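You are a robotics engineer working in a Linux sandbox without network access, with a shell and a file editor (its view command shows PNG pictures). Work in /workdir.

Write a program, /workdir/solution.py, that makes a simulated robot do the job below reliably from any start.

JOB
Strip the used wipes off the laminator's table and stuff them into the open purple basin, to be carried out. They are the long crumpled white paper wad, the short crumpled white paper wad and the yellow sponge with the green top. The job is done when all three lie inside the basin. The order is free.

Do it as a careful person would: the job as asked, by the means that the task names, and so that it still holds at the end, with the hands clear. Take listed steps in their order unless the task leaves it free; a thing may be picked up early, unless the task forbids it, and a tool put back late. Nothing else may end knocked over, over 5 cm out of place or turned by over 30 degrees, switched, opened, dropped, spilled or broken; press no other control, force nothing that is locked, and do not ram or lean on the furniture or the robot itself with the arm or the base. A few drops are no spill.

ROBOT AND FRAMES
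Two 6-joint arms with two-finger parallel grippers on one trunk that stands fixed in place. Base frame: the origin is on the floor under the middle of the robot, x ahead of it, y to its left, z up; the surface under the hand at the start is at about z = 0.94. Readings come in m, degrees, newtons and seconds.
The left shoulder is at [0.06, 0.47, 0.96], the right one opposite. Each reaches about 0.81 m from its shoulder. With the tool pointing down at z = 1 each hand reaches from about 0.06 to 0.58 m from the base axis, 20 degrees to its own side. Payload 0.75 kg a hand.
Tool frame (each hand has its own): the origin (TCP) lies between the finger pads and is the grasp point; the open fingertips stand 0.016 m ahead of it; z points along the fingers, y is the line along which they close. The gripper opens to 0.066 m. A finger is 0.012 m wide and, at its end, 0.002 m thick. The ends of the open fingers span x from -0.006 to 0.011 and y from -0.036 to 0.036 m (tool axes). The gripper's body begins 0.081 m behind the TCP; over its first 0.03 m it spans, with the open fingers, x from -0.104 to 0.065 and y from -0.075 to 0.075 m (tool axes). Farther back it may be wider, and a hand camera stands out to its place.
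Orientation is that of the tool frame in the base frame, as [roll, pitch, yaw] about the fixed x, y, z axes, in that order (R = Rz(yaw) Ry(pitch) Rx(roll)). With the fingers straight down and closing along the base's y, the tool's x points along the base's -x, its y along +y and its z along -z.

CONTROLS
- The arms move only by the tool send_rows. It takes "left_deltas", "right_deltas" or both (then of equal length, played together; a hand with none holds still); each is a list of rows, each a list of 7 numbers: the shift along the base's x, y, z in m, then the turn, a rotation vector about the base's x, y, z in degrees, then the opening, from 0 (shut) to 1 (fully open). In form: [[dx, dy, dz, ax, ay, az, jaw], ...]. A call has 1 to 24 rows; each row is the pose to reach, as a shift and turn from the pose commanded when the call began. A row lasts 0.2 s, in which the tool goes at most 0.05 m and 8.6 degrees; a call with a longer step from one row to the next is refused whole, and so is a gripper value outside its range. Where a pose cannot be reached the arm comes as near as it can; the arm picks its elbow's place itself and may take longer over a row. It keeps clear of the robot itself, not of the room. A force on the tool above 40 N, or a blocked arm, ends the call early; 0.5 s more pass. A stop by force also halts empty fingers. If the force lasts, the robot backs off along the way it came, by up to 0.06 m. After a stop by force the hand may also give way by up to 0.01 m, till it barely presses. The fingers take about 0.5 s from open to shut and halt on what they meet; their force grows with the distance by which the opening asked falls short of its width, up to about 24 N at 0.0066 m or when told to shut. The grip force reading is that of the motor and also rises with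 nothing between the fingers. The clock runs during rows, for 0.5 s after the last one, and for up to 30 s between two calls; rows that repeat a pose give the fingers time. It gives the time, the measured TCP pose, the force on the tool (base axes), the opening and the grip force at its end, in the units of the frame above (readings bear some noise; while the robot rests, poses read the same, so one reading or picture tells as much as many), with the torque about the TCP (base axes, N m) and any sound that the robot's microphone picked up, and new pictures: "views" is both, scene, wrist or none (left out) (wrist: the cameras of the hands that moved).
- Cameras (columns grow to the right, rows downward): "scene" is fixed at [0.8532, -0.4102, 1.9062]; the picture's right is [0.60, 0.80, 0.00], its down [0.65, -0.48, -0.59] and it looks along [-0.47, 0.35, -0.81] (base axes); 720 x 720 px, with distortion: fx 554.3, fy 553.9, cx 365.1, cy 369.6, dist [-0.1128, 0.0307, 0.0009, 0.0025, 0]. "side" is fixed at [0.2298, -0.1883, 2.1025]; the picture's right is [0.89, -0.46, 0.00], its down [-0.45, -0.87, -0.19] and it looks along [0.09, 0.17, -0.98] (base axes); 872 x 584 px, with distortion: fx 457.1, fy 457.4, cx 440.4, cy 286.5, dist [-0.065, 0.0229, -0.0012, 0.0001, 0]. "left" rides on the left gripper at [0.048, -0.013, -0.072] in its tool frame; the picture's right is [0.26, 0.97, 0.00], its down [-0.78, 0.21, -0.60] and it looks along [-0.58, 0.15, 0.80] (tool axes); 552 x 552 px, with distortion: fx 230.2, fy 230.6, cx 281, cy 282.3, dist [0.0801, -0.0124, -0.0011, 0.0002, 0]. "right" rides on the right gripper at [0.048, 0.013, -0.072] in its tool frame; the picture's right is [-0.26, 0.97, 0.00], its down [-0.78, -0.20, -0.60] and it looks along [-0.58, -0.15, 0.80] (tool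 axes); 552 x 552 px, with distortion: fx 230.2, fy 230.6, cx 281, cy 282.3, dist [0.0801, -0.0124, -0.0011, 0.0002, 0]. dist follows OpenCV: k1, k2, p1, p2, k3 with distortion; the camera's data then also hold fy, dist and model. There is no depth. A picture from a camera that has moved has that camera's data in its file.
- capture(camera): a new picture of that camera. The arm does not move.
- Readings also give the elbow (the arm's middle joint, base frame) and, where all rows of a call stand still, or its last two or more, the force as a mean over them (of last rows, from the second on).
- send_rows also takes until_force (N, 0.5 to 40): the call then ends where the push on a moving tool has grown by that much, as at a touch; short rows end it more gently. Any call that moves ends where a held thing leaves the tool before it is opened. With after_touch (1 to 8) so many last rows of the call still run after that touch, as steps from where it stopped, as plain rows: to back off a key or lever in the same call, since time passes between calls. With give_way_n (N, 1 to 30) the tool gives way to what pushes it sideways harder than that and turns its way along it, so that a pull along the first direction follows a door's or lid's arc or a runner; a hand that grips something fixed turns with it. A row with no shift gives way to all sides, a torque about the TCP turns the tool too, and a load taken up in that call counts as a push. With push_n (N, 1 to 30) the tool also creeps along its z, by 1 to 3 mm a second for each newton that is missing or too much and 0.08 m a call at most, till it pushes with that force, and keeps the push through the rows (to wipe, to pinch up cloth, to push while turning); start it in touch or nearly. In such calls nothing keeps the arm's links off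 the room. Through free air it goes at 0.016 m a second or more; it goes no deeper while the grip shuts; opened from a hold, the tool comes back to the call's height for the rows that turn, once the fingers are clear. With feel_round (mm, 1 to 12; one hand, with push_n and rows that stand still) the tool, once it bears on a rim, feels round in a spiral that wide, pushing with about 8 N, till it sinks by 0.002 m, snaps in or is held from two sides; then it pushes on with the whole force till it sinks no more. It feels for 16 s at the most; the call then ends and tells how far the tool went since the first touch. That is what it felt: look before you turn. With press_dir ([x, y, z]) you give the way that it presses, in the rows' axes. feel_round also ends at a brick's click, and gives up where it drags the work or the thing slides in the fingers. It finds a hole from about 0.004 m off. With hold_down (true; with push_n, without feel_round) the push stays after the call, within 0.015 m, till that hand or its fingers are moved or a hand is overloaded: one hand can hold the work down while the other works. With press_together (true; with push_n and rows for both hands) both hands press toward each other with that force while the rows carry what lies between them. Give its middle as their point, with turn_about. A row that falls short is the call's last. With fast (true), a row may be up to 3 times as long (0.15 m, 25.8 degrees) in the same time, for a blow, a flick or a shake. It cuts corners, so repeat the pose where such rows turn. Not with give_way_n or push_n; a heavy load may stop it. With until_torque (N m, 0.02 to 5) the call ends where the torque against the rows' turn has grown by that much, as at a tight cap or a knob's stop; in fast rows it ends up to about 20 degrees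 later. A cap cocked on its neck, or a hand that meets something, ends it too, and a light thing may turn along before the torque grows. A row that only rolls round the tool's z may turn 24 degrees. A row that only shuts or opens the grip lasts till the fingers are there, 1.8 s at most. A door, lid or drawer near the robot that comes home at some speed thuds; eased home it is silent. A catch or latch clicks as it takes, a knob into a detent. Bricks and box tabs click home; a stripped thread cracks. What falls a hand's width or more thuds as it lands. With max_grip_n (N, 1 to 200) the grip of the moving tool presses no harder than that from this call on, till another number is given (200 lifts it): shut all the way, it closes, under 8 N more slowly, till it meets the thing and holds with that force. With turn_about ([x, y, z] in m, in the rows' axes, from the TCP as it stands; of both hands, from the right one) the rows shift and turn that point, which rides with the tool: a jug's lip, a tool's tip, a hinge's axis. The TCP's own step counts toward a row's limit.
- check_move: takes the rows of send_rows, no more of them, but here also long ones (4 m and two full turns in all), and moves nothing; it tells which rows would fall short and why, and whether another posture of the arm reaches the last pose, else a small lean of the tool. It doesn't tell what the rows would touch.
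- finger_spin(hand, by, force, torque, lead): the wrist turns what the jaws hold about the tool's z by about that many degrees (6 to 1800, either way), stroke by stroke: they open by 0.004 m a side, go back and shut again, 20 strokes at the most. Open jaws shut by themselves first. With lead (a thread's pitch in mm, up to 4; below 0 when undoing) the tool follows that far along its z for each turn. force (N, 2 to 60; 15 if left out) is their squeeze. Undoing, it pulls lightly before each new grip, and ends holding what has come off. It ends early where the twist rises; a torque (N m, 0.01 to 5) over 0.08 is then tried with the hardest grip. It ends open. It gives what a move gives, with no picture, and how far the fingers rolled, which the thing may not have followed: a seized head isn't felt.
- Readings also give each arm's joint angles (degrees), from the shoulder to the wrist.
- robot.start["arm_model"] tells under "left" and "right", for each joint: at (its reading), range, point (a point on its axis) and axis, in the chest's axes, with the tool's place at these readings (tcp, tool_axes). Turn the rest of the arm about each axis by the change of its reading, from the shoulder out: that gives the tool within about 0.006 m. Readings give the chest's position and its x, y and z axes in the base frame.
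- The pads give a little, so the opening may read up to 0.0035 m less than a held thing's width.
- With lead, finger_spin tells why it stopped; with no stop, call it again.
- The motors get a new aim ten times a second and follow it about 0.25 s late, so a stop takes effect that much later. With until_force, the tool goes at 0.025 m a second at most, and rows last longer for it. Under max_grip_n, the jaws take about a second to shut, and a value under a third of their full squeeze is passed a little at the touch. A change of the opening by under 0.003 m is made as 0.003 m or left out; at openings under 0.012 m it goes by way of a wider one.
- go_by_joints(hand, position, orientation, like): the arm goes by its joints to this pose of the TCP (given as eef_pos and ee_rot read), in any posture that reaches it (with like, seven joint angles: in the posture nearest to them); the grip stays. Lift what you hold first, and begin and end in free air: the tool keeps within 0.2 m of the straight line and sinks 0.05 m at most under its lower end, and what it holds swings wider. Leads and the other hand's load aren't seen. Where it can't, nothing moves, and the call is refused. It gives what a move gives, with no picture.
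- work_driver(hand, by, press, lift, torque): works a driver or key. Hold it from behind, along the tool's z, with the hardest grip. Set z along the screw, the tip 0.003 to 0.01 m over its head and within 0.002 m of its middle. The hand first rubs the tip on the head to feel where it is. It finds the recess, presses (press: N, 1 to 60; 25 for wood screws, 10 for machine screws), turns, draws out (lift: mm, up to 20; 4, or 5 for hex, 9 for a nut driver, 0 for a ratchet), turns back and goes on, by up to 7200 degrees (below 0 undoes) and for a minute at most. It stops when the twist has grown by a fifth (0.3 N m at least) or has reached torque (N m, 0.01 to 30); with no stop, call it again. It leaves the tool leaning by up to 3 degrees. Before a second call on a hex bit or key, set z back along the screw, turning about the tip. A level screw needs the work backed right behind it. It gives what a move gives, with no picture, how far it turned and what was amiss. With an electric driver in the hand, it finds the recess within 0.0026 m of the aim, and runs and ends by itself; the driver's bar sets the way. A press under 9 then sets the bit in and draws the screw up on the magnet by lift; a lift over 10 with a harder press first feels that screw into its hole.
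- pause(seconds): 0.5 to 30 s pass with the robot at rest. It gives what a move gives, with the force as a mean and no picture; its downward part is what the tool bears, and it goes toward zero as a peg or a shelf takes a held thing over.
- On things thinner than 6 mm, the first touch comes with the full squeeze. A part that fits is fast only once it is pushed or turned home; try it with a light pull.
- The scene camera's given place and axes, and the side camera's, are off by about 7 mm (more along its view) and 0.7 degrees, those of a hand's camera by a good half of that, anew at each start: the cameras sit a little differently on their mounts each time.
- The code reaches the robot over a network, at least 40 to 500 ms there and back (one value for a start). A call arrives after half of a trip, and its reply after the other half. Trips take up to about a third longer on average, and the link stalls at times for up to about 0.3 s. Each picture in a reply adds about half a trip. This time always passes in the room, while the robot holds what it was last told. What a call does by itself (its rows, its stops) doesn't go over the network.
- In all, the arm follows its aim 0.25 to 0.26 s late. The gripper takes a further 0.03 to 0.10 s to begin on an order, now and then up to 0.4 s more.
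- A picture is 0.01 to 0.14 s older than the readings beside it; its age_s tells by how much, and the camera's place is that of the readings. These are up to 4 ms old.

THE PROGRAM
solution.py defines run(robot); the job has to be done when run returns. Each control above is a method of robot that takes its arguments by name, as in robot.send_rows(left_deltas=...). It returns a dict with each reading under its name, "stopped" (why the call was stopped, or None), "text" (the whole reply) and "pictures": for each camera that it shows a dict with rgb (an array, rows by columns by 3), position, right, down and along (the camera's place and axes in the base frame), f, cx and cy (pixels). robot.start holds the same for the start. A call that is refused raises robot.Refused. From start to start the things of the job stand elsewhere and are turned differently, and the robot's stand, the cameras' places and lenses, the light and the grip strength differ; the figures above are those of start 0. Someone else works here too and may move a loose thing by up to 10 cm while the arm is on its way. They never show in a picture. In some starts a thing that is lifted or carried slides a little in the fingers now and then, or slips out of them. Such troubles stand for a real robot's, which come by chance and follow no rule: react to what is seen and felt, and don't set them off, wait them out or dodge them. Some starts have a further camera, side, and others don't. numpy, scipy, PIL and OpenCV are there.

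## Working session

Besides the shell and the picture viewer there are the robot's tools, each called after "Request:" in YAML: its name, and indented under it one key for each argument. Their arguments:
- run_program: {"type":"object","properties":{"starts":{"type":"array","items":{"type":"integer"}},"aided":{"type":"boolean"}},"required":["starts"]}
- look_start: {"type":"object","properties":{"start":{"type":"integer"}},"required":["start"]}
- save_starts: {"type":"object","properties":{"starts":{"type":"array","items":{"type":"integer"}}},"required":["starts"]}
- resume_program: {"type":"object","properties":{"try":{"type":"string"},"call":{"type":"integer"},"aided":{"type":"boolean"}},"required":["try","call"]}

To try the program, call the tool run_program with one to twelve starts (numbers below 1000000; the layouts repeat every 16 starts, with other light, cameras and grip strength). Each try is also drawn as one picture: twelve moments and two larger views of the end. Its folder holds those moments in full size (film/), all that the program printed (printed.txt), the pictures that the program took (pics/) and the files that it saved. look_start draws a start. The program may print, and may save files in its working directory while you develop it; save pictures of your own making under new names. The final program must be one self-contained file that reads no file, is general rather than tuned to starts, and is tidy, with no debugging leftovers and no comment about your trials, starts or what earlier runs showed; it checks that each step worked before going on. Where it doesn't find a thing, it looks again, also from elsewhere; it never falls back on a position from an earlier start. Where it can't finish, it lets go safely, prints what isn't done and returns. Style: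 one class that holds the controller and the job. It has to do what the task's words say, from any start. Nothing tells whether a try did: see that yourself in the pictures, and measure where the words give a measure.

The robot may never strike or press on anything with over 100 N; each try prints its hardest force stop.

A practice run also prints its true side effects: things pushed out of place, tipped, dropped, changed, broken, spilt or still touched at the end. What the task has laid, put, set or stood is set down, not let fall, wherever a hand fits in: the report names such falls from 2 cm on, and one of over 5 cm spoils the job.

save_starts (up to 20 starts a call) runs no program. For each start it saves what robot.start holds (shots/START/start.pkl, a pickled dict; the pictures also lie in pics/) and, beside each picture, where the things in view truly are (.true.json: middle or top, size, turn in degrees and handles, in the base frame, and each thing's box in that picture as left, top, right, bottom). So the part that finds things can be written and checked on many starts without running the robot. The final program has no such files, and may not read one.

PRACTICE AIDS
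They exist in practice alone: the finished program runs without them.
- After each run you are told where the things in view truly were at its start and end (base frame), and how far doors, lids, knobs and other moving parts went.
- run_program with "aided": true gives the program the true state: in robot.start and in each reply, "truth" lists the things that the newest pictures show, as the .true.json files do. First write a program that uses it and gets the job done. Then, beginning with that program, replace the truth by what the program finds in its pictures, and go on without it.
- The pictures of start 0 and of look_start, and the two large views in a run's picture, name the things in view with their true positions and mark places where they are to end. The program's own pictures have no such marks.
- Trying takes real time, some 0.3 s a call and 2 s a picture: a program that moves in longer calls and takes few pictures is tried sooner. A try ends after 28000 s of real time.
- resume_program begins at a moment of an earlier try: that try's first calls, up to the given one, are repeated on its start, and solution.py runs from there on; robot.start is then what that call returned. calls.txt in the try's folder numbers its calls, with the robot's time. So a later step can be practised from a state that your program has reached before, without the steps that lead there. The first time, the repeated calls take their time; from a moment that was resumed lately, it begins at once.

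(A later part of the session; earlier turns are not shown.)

```bash
cd /workdir && grep -v "  move" runs/014_start5524/dbg.txt | cut -c1-230 | head -90; echo ------; cut -c1-230 runs/014_start3/dbg.txt | grep -v sight
```

```text
[  0   0.0] ===== long wad
[  2   0.0] basin scene [ 0.533 -0.015  0.94 ] lean [0. 0.] w 1.37 err [ -2 -12   0]
[  2   0.0] basin side [ 0.526 -0.012  0.94 ] lean [0. 0.] w 1.49 err [-9 -9  0]
[  2   0.0] wipes long wad [0.698 0.346] 90 t1.22 err [ -5 -11   0] 2; short wad [0.455 0.323] 130 t1.36 err [ -6 -14   0] 5; sponge [ 0.422 -0.396] -20 t0.89 err [ -1 -13   0] 2; pile [0.38 0.5 ]
[  4   8.8] lens left [ 4.4 -2.4 -1. ]
[  5   8.8] basin left [0.536 0.007 0.94 ] lean [ 0.1 -2.7] w 1.50 err [ 1 10  0]
[  5   8.8] filled {'white': 0, 'green': 0} 0
[  9  13.7] sight long wad [0.694 0.348 0.962] 93 c1.15 sh0.94 h0.044 err [-9 -9  0] 5 in tool [-14  -5 169]
[ 11  16.4] sight long wad [0.696 0.349 0.962] 94 c1.07 sh0.95 h0.044 err [-7 -8  0] 6 in tool [-19   5 106]
[ 13  18.4] sight long wad [0.696 0.349 0.962] 94 c1.07 sh0.95 h0.044 err [-7 -8  0] 6 in tool [-19   1  93]
[ 13  18.4] grasp left 18 [177.  10.  29.]
[ 15  22.2] before jaws long wad true [0.703, 0.357, 0.962] yaw -92.0 tilt 0 [0.94, 0.985] in tool [-10   4  14] model  basin [0.535, -0.003] -90.0
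[ 16  25.4] jaws 0 0.0387 13.4
[ 17  25.4] after jaws long wad true [0.7, 0.355, 0.96] yaw -89.0 tilt 1 [0.937, 0.983] in tool [-8  0 13] model  basin [0.535, -0.003] -90.0
[ 18  28.2] STOP stopped in row 6 (left hand): the held thing left the tool; the commanded pose is now the measured one [-9.6, 1.7, -3.7] [-0.4, -0.5, 0.1]
[ 19  29.8] PRINT Moving the long wad broke off: it slipped out of the fingers
[ 20  29.8] before jaws long wad true [0.685, 0.352, 0.962] yaw -88.0 tilt 0 [0.94, 0.985] in tool [-7 28 31] model  basin [0.535, -0.003] -90.0
[ 21  31.4] jaws 1 0.0654 0.1
[ 22  31.4] after jaws long wad true [0.696, 0.353, 0.964] yaw -90.0 tilt 4 [0.938, 0.989] in tool [-7 38 35] model  basin [0.535, -0.003] -90.0
[ 24  37.5] jaws 0 0.0 3.0
[ 25  39.1] jaws 1 0.066 0.1
[ 27  43.7] basin left [0.536 0.007 0.94 ] lean [ 0.1 -2.8] w 1.50 err [ 1 10  0]
[ 27  43.7] filled {'white': 0, 'green': 0} 0
[ 27  43.7] stowed set()
[ 27  43.7] ===== long wad
[ 29  43.7] wipes short wad [0.457 0.322] 127 t1.25 err [ -4 -15   0] 2; sponge [ 0.421 -0.397] -17 t0.87 err [ -2 -14   0] 4; long wad [0.689 0.344] 91 t1.19 err [-5 -9  0] 2; pile [0.38 0.5 ]
[ 33  51.1] sight long wad [0.686 0.345 0.962] 95 c1.14 sh0.92 h0.044 err [-8 -8  0] 6 in tool [-13  -5 168]
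[ 35  53.9] sight long wad [0.688 0.345 0.962] 96 c1.09 sh0.95 h0.044 err [-6 -8  0] 7 in tool [-17   2 106]
[ 37  55.7] sight long wad [0.688 0.345 0.962] 96 c1.10 sh0.95 h0.044 err [-6 -8  0] 7 in tool [-18   1  90]
[ 37  55.7] grasp left 18 [177.  11.  26.]
[ 39  59.6] before jaws long wad true [0.694, 0.353, 0.962] yaw -91.0 tilt 0 [0.94, 0.985] in tool [-10   5  14] model  basin [0.535, -0.003] -90.0
[ 40  62.0] jaws 0 0.0403 13.7
[ 41  62.0] after jaws long wad true [0.692, 0.353, 0.961] yaw -86.0 tilt 2 [0.937, 0.985] in tool [-8  0 13] model  basin [0.535, -0.003] -90.0
[ 43  66.7] jaws 1 0.066 0.1
[ 48  72.2] sight long wad [0.606 0.333 0.962] 99 c1.29 sh0.88 h0.044 err [-5 -8  0] 5 in tool [-10  -3 154]
[ 50  74.8] sight long wad [0.607 0.337 0.962] 99 c1.03 sh0.86 h0.044 err [-4 -4  0] 5 in tool [-7  1 96]
[ 52  76.9] sight long wad [0.608 0.339 0.962] 100 c0.91 sh0.85 h0.044 err [-3 -2  0] 6 in tool [-7  1 70]
[ 52  76.9] grasp left 10 [178.  17.  12.]
[ 54  82.7] jaws 0 0.04 13.0
[ 59  89.6] basin left [0.536 0.007 0.94 ] lean [ 0.1 -2.8] w 1.10 err [ 1 10  0]
[ 60  89.6] gate long wad true [0.434, 0.099, 1.178] yaw -47.0 tilt 20 [1.122, 1.234] in tool [-13  -4 -11] model [-9  0  4] basin [0.535, -0.003] -90.0
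[ 60  89.6] release o 0.0357 low 16 mid 35 hand 41 load 14
[ 64  95.7] before jaws long wad true [0.53, -0.017, 1.006] yaw -10.0 tilt 50 [0.94, 1.071] in tool [ -7  -8 -10] model  basin [0.535, -0.003] -90.0
[ 65  97.4] jaws 1 0.0657 0.0
[ 66  97.4] after jaws long wad true [0.533, -0.035, 0.966] yaw -8.0 tilt 0 [0.944, 0.989] in tool [10  0 31] model  basin [0.535, -0.003] -90.0
[ 68 103.4] jaws 0 0.0 9.8
[ 69 105.0] jaws 1 0.066 0.1
[ 71 109.0] basin left [0.536 0.007 0.94 ] lean [ 0.1 -2.8] w 1.50 err [ 1 10  0]
[ 71 109.0] filled {'white': 99, 'green': 0} 30
[ 71 109.0] stowed {'long wad'}
[ 71 109.0] ===== short wad
[ 73 109.0] wipes short wad [0.457 0.322] 129 t1.07 err [ -4 -15   0] 4; sponge [ 0.422 -0.396] -20 t0.81 err [ -1 -13   0] 1; pile [0.38 0.5 ]
[ 77 116.1] sight short wad [0.455 0.329 0.961] 129 c1.23 sh1.00 h0.042 err [-6 -8  0] 4 in tool [  6   2 159]
[ 79 118.8] sight short wad [0.455 0.334 0.961] 130 c1.25 sh1.00 h0.042 err [-6 -3  0] 5 in tool [-3  3 93]
[ 81 120.8] sight short wad [0.456 0.336 0.961] 131 c1.11 sh0.99 h0.042 err [-5 -1  0] 6 in tool [-4  3 55]
[ 81 120.8] grasp left 6 [180.  19.   0.]
[ 83 123.7] before jaws short wad true [0.458, 0.333, 0.961] yaw 125.0 tilt 0 [0.94, 0.982] in tool [-9  0  5] model  basin [0.535, -0.003] -90.0
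[ 84 125.8] jaws 0 0.048 12.9
[ 85 125.8] after jaws short wad true [0.457, 0.332, 0.961] yaw 126.0 tilt 0 [0.94, 0.982] in tool [-9 -1  4] model  basin [0.535, -0.003] -90.0
[ 90 132.5] basin left [0.537 0.007 0.94 ] lean [ 0.1 -2.8] w 1.48 err [ 2 10  0]
[ 91 132.5] gate short wad true [0.439, 0.095, 1.156] yaw 129.0 tilt 14 [1.118, 1.193] in tool [-11  -4   5] model [-5  1  3] basin [0.535, -0.003] -90.0
[ 91 132.5] release o 0.0437 low 24 mid 50 hand 27 load 29
[ 95 138.3] before jaws short wad true [0.59, 0.029, 1.008] yaw 153.0 tilt 36 [0.954, 1.062] in tool [-10 -12  -1] model  basin [0.535, -0.003] -90.0
[ 96 140.1] jaws 1 0.0657 0.2
[ 97 140.1] after jaws short wad true [0.595, 0.03, 0.965] yaw 153.0 tilt 0 [0.944, 0.986] in tool [ 18 -12  27] model  basin [0.535, -0.003] -90.0
[ 99 146.3] jaws 0 0.0 8.6
[100 147.9] jaws 1 0.066 0.0
[102 151.9] basin left [0.536 0.007 0.94 ] lean [ 0.1 -2.8] w 1.48 err [ 1 10  0]
[102 151.9] filled {'white': 164, 'green': 0} 49
[102 151.9] stowed {'long wad', 'short wad'}
[102 151.9] ===== sponge
[104 151.9] wipes sponge [ 0.422 -0.396] -20 t0.72 err [ -1 -13   0] 1; pile [0.38 0.5 ]
[107 163.8] lens right [ 1.2 -2.1  8. ]
[108 163.8] basin right [ 0.535 -0.006  0.94 ] lean [2.2 1.8] w 1.50 err [ 0 -3  0]
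[108 163.8] filled {'white': 165, 'green': 0} 49
[112 168.8] sight sponge [ 0.428 -0.39   0.957] -22 c0.73 sh1.00 h0.032 err [ 5 -7  1] -1 in tool [ -4   9 170]
[114 171.5] sight sponge [ 0.425 -0.386  0.957] -22 c0.66 sh1.00 h0.032 err [ 2 -3  1] -0 in tool [  2   4 102]
[116 173.7] sight sponge [ 0.423 -0.383  0.957] -21 c0.49 sh1.00 h0.032 err [0 0 1] 0 in tool [ 0  2 49]
[116 173.7] grasp right -3 [ 0. 19.  0.]
[118 176.4] before jaws sponge true [0.424, -0.381, 0.96] yaw 154.90374953730785 tilt None None in tool [-4  1 14] model  basin [0.535, -0.003] -90.0
[119 180.1] jaws 0 0.0264 12.3
[120 180.1] after jaws sponge true [0.426, -0.381, 0.961] yaw 163.495638618245 tilt None None in tool [-5  1 12] model  basin [0.535, -0.003] -90.0
[125 187.4] basin right [ 0.536 -0.006  0.94 ] lean [2.5 1.4] w 1.45 err [ 1 -3  0]
[126 187.4] gate sponge true [0.436, -0.092, 1.142] yaw -134.51030440687077 tilt None None in tool [-5  7 19] model [-2 -1 15] basin [0.535, -0.003] -90.0
[126 187.4] release o 0.0143 low 40 mid 63 hand 26 load 26
[130 193.0] before jaws sponge true [0.485, 0.059, 1.027] yaw -120.35811545876662 tilt None None in tool [-14   4  13] model  basin [0.535, -0.003] -90.0
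[131 195.8] jaws 1 0.066 0.1
[132 195.8] after jaws sponge true [0.502, 0.05, 0.96] yaw -104.19109654902395 tilt None None in tool [ 39 -29  44] model  basin [0.535, -0.003] -90.0
[134 201.9] jaws 0 0.0 4.5
[135 203.4] jaws 1 0.0657 0.0
------
[  0   0.0] ===== long wad
[  2   0.0] basin scene [ 0.496 -0.058  0.94 ] lean [0. 0.] w 1.49 err [11 -5  0]
[  2   0.0] basin side [ 0.481 -0.054  0.94 ] lean [-0.  0.] w 1.50 err [-4 -1  0]
[  2   0.0] wipes short wad [0.417 0.241] 151 t1.50 err [ 3 -3  0] 3; long wad [0.663 0.291] 114 t1.23 err [  7 -10   0] -1; sponge [ 0.345 -0.366] 28 t1.08 err [ 4 -7  0] -3; pile [0.38 0.46]
[  4   8.7]   move left [0.386 0.071 1.161] off [ 1 -1  0] [-0.   0.2 -0.3  0.2 -0.1  0.2] el 45 F 15
[  4   8.7] lens left [ 8.   1.1 -7.4]
[  5   8.7] basin left [ 0.482 -0.052  0.94 ] lean [-1.1  2.6] w 1.50 err [-3  1  0]
[  5   8.7] filled {'white': 0, 'green': 0} 0
[  7  13.4]   move left [0.599 0.345 1.102] off [ 0  1 -3] [ 0.4  0.6 -0.6 -0.8  0.9  0. ] el 39 F 27
[ 11  16.0]   move left [0.62  0.333 1.048] off [-1  0 -2] [-0.  -0.1  0.6  0.1 -0.3 -0.2] el 39 F 5
[ 13  18.0]   move left [0.627 0.324 1.027] off [-1 -1 -1] [-0.  -0.2  0.5 -0.2 -0.2  0.1] el 44 F 7
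[ 13  18.0] grasp left 11 [177.  23.  15.]
[ 14  21.4]   move left [0.653 0.304 0.964] off [-1  0 -1] [ 0.  -0.4  0.9 -0.1 -0.7  0.7] el 43 F 24
[ 15  21.4] before jaws long wad true [0.656, 0.301, 0.962] yaw 115.0 tilt 0 [0.94, 0.985] in tool [-2  1  4] model  basin [0.485, -0.053] -90.0
[ 16  23.7] jaws 0 0.0407 11.6
[ 17  23.7] after jaws long wad true [0.659, 0.301, 0.963] yaw 114.0 tilt 0 [0.94, 0.986] in tool [-2  2  5] model  basin [0.485, -0.053] -90.0
[ 18  26.0]   move left [0.639 0.315 0.995] off [-1  0 -5] [-0.   0.3  0.3  0.1 -0.  -0.4] el 43 F 25
[ 22  31.1]   move left [0.385 0.069 1.164] off [0 0 3] [-0.5  0.8 -2.   1.2  1.6 -0.6] el 41 F 17
[ 22  31.1] basin left [ 0.482 -0.051  0.94 ] lean [-1.   2.7] w 1.23 err [-3  2  0]
[ 23  31.1] gate long wad true [0.396, 0.054, 1.156] yaw 129.0 tilt 8 [1.125, 1.187] in tool [-12   0  16] model [-9 -1  8] basin [0.485, -0.053] -90.0
[ 23  31.1] release o 0.0389 low 17 mid 35 hand 36 load 13
[ 24  37.0]   move left [ 0.501 -0.043  0.998] off [2 0 0] [ 0.2 -0.   0.3 -0.2 -0.6  0.5] el 38 F 15
[ 27  37.0] before jaws long wad true [0.512, -0.059, 0.992] yaw 108.0 tilt 17 [0.954, 1.029] in tool [-11   2  17] model  basin [0.485, -0.053] -90.0
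[ 28  38.7] jaws 1 0.0659 0.1
[ 29  38.7] after jaws long wad true [0.514, -0.055, 0.966] yaw 95.0 tilt 0 [0.944, 0.989] in tool [ 6 -6 35] model  basin [0.485, -0.053] -90.0
[ 30  40.6]   move left [ 0.484 -0.028  1.013] off [-2  1 -7] [-0.   0.4 -0.1 -0.2  1.   0.2] el 39 F 27
[ 31  44.1] jaws 0 0.0 4.6
[ 32  45.8] jaws 1 0.0659 0.0
[ 34  49.6]   move left [0.386 0.069 1.165] off [ 1 -1  4] [-0.2  0.8 -2.1  0.8  1.4 -0.7] el 41 F 16
[ 34  49.6] basin left [ 0.482 -0.051  0.94 ] lean [-1.1  2.6] w 1.50 err [-3  2  0]
[ 34  49.6] filled {'white': 103, 'green': 0} 30
[ 34  49.6] stowed {'long wad'}
[ 34  49.6] ===== short wad
[ 36  49.6] wipes short wad [0.417 0.241] 151 t1.20 err [ 3 -3  0] 3; sponge [ 0.345 -0.365] 30 t1.09 err [ 4 -6  0] -1; pile [0.38 0.46]
[ 38  56.4]   move left [0.367 0.271 1.113] off [ 0  2 10] [-0.  -0.9 -0.6  0.5  0.1 -0.3] el 42 F 16
[ 42  59.0]   move left [0.387 0.27  1.05 ] off [0 0 1] [-0.1 -0.  -0.2  0.   0.2 -0.3] el 85 F 6
[ 44  61.0]   move left [0.395 0.261 1.013] off [0 0 1] [-0.  -0.1 -0.  -0.1  0.   0.2] el 92 F 6
[ 44  61.0] grasp left 6 [180.  20.  -0.]
[ 45  63.9]   move left [0.408 0.252 0.963] off [-1  0  0] [-0.2 -0.1  0.2  0.3 -0.1  0.1] el 96 F 7
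[ 46  63.9] before jaws short wad true [0.416, 0.247, 0.961] yaw -31.0 tilt 0 [0.94, 0.982] in tool [-8 -1  5] model  basin [0.485, -0.053] -90.0
[ 47  66.2] jaws 0 0.0477 14.5
[ 48  66.2] after jaws short wad true [0.415, 0.247, 0.961] yaw -30.0 tilt 0 [0.94, 0.982] in tool [-8 -1  5] model  basin [0.485, -0.053] -90.0
[ 49  68.4]   move left [0.399 0.259 1.   ] off [1 0 2] [ 0.2  0.2 -0.6 -0.3  0.6  0.4] el 97 F 8
[ 53  72.6]   move left [0.384 0.068 1.157] off [-1 -1 -4] [-0.1  0.1  0.6 -0.2 -0.4  0. ] el 44 F 25
[ 53  72.6] basin left [ 0.481 -0.051  0.94 ] lean [-0.9  2.9] w 1.43 err [-4  2  0]
[ 54  72.6] gate short wad true [0.387, 0.061, 1.157] yaw -53.0 tilt 10 [1.125, 1.189] in tool [-6 -2  3] model [-7  1  4] basin [0.485, -0.053] -90.0
[ 54  72.6] release o 0.047 low 29 mid 56 hand 29 load 30
[ 55  78.5]   move left [ 0.45  -0.105  1.013] off [ 2  0 -1] [ 0.2  0.   0.5 -1.2 -0.8  1.4] el 40 F 4
[ 58  78.5] before jaws short wad true [0.453, -0.115, 1.015] yaw -71.0 tilt 37 [0.957, 1.072] in tool [-8  0  7] model  basin [0.485, -0.053] -90.0
[ 59  80.2] jaws 1 0.0659 0.0
[ 60  80.2] after jaws short wad true [0.464, -0.121, 0.965] yaw -46.0 tilt 0 [0.944, 0.986] in tool [25 12 41] model  basin [0.485, -0.053] -90.0
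[ 61  82.1]   move left [ 0.445 -0.081  1.023] off [ 1  0 -7] [ 0.1  0.7 -0.2  0.2  0.3 -0.2] el 42 F 27
[ 62  85.6] jaws 0 0.0 14.7
[ 63  87.2] jaws 1 0.0659 0.1
[ 65  91.2]   move left [0.383 0.069 1.164] off [-1 -1  3] [-0.3  0.7 -1.7  0.4  1.5  0.2] el 44 F 11
[ 65  91.2] basin left [ 0.482 -0.051  0.94 ] lean [-1.1  2.6] w 1.50 err [-3  2  0]
[ 65  91.2] filled {'white': 165, 'green': 0} 48
[ 65  91.2] stowed {'long wad', 'short wad'}
[ 65  91.2] ===== sponge
[ 67  91.2] wipes sponge [ 0.345 -0.366] 29 t1.07 err [ 4 -7  0] -2; pile [0.38 0.46]
[ 68  99.2]   move left [0.297 0.471 1.17 ] off [-4  1 11] [ 0.3 -0.8 -1.6  0.1  0.9  0.2] el 43 F 15
[ 70 103.5]   move right [ 0.38  -0.152  1.16 ] off [ 1  1 -1] [ 0.2  0.1  0.1 -0.3 -0.4  0.5] el 64 F 15
[ 70 103.5] lens right [ 0.2 -3.4 -4. ]
[ 71 103.5] basin right [ 0.476 -0.054  0.94 ] lean [-0.8 -0.6] w 1.28 err [-9 -1  0]
[ 71 103.5] filled {'white': 172, 'green': 0} 54
[ 73 107.6]   move right [ 0.288 -0.395  1.117] off [-5 -1  7] [-0.4 -1.5 -0.3  0.5  0.6 -0.6] el 64 F 11
[ 77 110.3]   move right [ 0.312 -0.37   1.054] off [ 2  1 -2] [ 0.2  0.8 -0.2 -0.1 -0.1  0.2] el 102 F 7
[ 79 112.5]   move right [ 0.325 -0.365  1.002] off [ 1  1 -1] [-0.3  0.4 -0.1  0.5  0.1 -0.8] el 110 F 5
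[ 79 112.5] grasp right -3 [ 0. 20. -0.]
[ 80 115.2]   move right [ 0.332 -0.363  0.969] off [ 0 -1 -1] [-0.3  0.1 -0.   0.2  0.3 -0.1] el 117 F 6
[ 81 115.2] before jaws sponge true [0.341, -0.359, 0.956] yaw -149.69731927951193 tilt None None in tool [-5 -1 16] model  basin [0.485, -0.053] -90.0
[ 82 118.6] jaws 0 0.0278 11.8
[ 83 118.6] after jaws sponge true [0.341, -0.359, 0.957] yaw -149.39359296849054 tilt None None in tool [-5 -1 14] model  basin [0.485, -0.053] -90.0
[ 84 120.9]   move right [ 0.321 -0.372  1.01 ] off [ 0 -3  5] [-0.3 -0.9 -0.2 -0.5  0.3  0. ] el 117 F 8
[ 88 125.1]   move right [ 0.375 -0.155  1.155] off [ 1  2 -6] [-0.   0.6  0.1  0.1 -0.1  0.3] el 65 F 17
[ 88 125.1] basin right [ 0.476 -0.053  0.94 ] lean [-0.5 -0.9] w 1.43 err [-9  0  0]
[ 89 125.1] gate sponge true [0.385, -0.144, 1.139] yaw -137.57914750028343 tilt None None in tool [-5  0 21] model [-4  1 15] basin [0.485, -0.053] -90.0
[ 89 125.1] release o 0.0241 low 49 mid 59 hand 27 load 17
[ 90 130.3]   move right [ 0.397 -0.03   1.019] off [-2  0 -7] [ 0.1  0.4  0.6  0.3 -0.  -0.2] el 46 F 6
[ 93 130.3] before jaws sponge true [0.395, -0.016, 0.997] yaw -123.87853980510967 tilt None None in tool [-3 -2 26] model  basin [0.485, -0.053] -90.0
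[ 94 132.1] jaws 1 0.0659 0.1
[ 95 132.1] after jaws sponge true [0.398, -0.012, 0.986] yaw -137.2196555531979 tilt None None in tool [-5 -7 35] model  basin [0.485, -0.053] -90.0
[ 96 133.9]   move right [ 0.406 -0.046  1.044] off [ 2 -1  0] [-0.1  0.1 -0.2 -0.2 -0.1  0.2] el 43 F 8
[ 97 138.1] jaws 0 0.0059 16.6
[ 98 139.7] jaws 1 0.0659 0.0
[ 99 141.2]   move right [ 0.402 -0.044  1.043] off [-2  1 -1] [ 0.2 -0.1  0.5  0.1 -0.4 -0.2] el 43 F 13
[100 145.0] jaws 0 0.0 8.5
[101 146.5] jaws 1 0.0659 0.1
[103 149.9]   move right [ 0.373 -0.155  1.166] off [-1  0  5] [-0.1 -0.1 -0.7  0.6  0.4 -0.4] el 44 F 18
[103 149.9] basin right [ 0.465 -0.052  0.94 ] lean [-0.8 -0.5] w 1.22 err [-9 -1  0]
[103 149.9] filled {'white': 192, 'green': 54} 77
[103 149.9] stowed {'long wad', 'sponge', 'short wad'}
[104 154.3]   move right [ 0.298 -0.47   1.164] off [-2  0  5] [ 0.3 -0.5 -0.6 -0.4  0.4 -0.1] el 64 F 12
[104 154.3] PRINT All three wipes lie in the basin.
[104 154.3] cpu 19
```

```bash
cd /workdir && awk 'length > 120 {print FILENAME": "FNR": "length}' dev/core.py | wc -l; awk 'length > 120 {print FNR": "$0}' dev/core.py; sed -n 308,319p dev/core.py; python3 -m pyflakes dev/core.py 2>&1 | head; python3 -c "import numpy; print(numpy.__version__, numpy.linalg.LinAlgError.__mro__); import scipy.spatial as s; print(s.QhullError.__mro__)"
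```

```text
28
152:     """The tool's pose for a choice (place along the wipe, spin, pitch, roll), backed off along the fingers to a height."""
288:         self.arms = {hand: Record(home=self.joints(hand), goal=self.joints(hand), lead=np.zeros(6), load=None, pickup=None, lens_shift=None)
314:         red, green, blue = np.moveaxis(np.log(cv2.GaussianBlur(picture["rgb"].astype(np.float32), (0, 0), 0.9) + 6), -1, 0)
319:             matrix=np.array([[picture["f"], 0, picture["cx"]], [0, picture.get("fy", picture["f"]), picture["cy"]], [0, 0, 1]]),
424:             plan = sample(view, cv2.GaussianBlur(view.colours[kind.colour], (0, 0), 1.0), cells, hidden).astype(np.float32)
425:             allowed = np.any([np.linalg.norm(cells - s, axis=-1) < 0.78 for s in SHOULDERS.values()], 0) & (cells[..., 0] > 0.24)
430:                 allowed = allowed * np.where(grow(sample(view, grow(view.yellow, 1), cells, hidden) > 0, 0.06 / cell), 1, 0.4)
462:         mask = cv2.morphologyEx(mask.astype(np.uint8), cv2.MORPH_CLOSE, disc((0.003 if wipe.boxy else 0.0015) * pixels_per_m))
512:                 above = sample(view, cv2.GaussianBlur(view.red, (0, 0), 1.5), columns, hidden) - np.nanpercentile(mat, 40)
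515:         count, labels, stats, _ = cv2.connectedComponentsWithStats((~free & (solid >= 3)).astype(np.uint8), connectivity=4)
531:             doubts = sum(name == wipe.name and np.linalg.norm(place - wipe.centre) < 0.05 for name, place in self.decoys)
578:         """For each ball of the arm and its load: the gap to basin and pile, to the table, and to the wipes that lie about."""
592:         return Record(walls=np.minimum(basin, pile) - radii, table=local[..., 2] - radii, loose=loose - radii, section=section)
606:             near = 3 * squeeze(gaps.walls, MARGIN) + squeeze(gaps.loose, 0.02) + squeeze(gaps.table[..., FINGER_BALLS:], 0.02)
611:                     + stiffness * (8 * roll ** 2 + 20 * skew(choices) ** 2) + 200 * np.maximum(np.abs(roll) - 0.55, 0) ** 2)
620:         """The longest free shift of the gripped wipe over the table toward the side that the hand leans from, if any."""
626:         free = (room > min(room[0] - 0.003, 0.015)) & (strain(joints) < strain(joints[0]) + 0.5) & (tcp[0] + shifts[:, 0] > 0.35)
676:             choice, _ = self.search(cost, np.tile([0, -lift, 0, 0, 0, 0], 2), np.tile([0.1, 0.12, 0.12, 0.1, 0.12, 0.12], 2), 22, 84)
702:         """Drives an arm through postures, leading its joints against their friction. With look, gives the hand's view."""
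710:         path = np.array([np.interp(np.cumsum(strides) / strides.sum() * progress[-1], progress, angles) for angles in path.T]).T
719:                 wanted = np.clip(wanted + change, np.minimum(LEAD_DOWN, wanted + np.abs(change)), np.maximum(LEAD_UP, wanted - np.abs(change)))
748:         path = inverse(hand, start + shares * (tcp - start), Rotation.from_rotvec(shares * twist).as_matrix() @ start_axes)
752:         self.reply = self.robot.send_rows(**{hand + "_deltas": [[0, 0, 0, 0, 0, 0, opening]] * (3 if opening else 6)}, max_grip_n=GRIP_FORCE)
755:         """Opens the fingers and draws them back. A wipe can cling between them, so they shut once more to feel for it."""
799:         places = [np.array([x, side * y]) for side in (1, -1) for x, y in ((0.4, 0.25), (0.7, 0.3), (0.6, 0.0), (0.3, 0.0))]
800:         for place in sorted(places + [np.array([0.45, -0.6])], key=lambda place: (place[1] < 0) == (self.hand != "right")):
836:             view = self.follow(hand, self.plan_route(hand, inverse(hand, *grasp_pose(wipe, choice, HOVER_HEIGHT))), look=True)
842:                 if np.linalg.norm(wipe.centre - planned.centre) > 0.03 or abs(wipe.yaw - planned.yaw) > 0.25 or wipe.size != planned.size:

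    def capture(self, name):
        return self.view(name, self.robot.capture(camera=name)["pictures"][name])

    def view(self, name, picture):
        """A picture with its camera, its colour measures and the parts of it that the robot hides."""
        red, green, blue = np.moveaxis(np.log(cv2.GaussianBlur(picture["rgb"].astype(np.float32), (0, 0), 0.9) + 6), -1, 0)
        low, high = np.minimum(np.minimum(red, green), blue), np.maximum(np.maximum(red, green), blue)
        view = Record(
            name=name, lens=np.array(picture["position"], float),
            axes=np.array([picture["right"], picture["down"], picture["along"]], float).T,
            matrix=np.array([[picture["f"], 0, picture["cx"]], [0, picture.get("fy", picture["f"]), picture["cy"]], [0, 0, 1]]),
python3.13: No module named pyflakes
2.3.5 (<class 'numpy.linalg.LinAlgError'>, <class 'ValueError'>, <class 'Exception'>, <class 'BaseException'>, <class 'object'>)
(<class 'scipy.spatial._qhull.QhullError'>, <class 'RuntimeError'>, <class 'Exception'>, <class 'BaseException'>, <class 'object'>)
```

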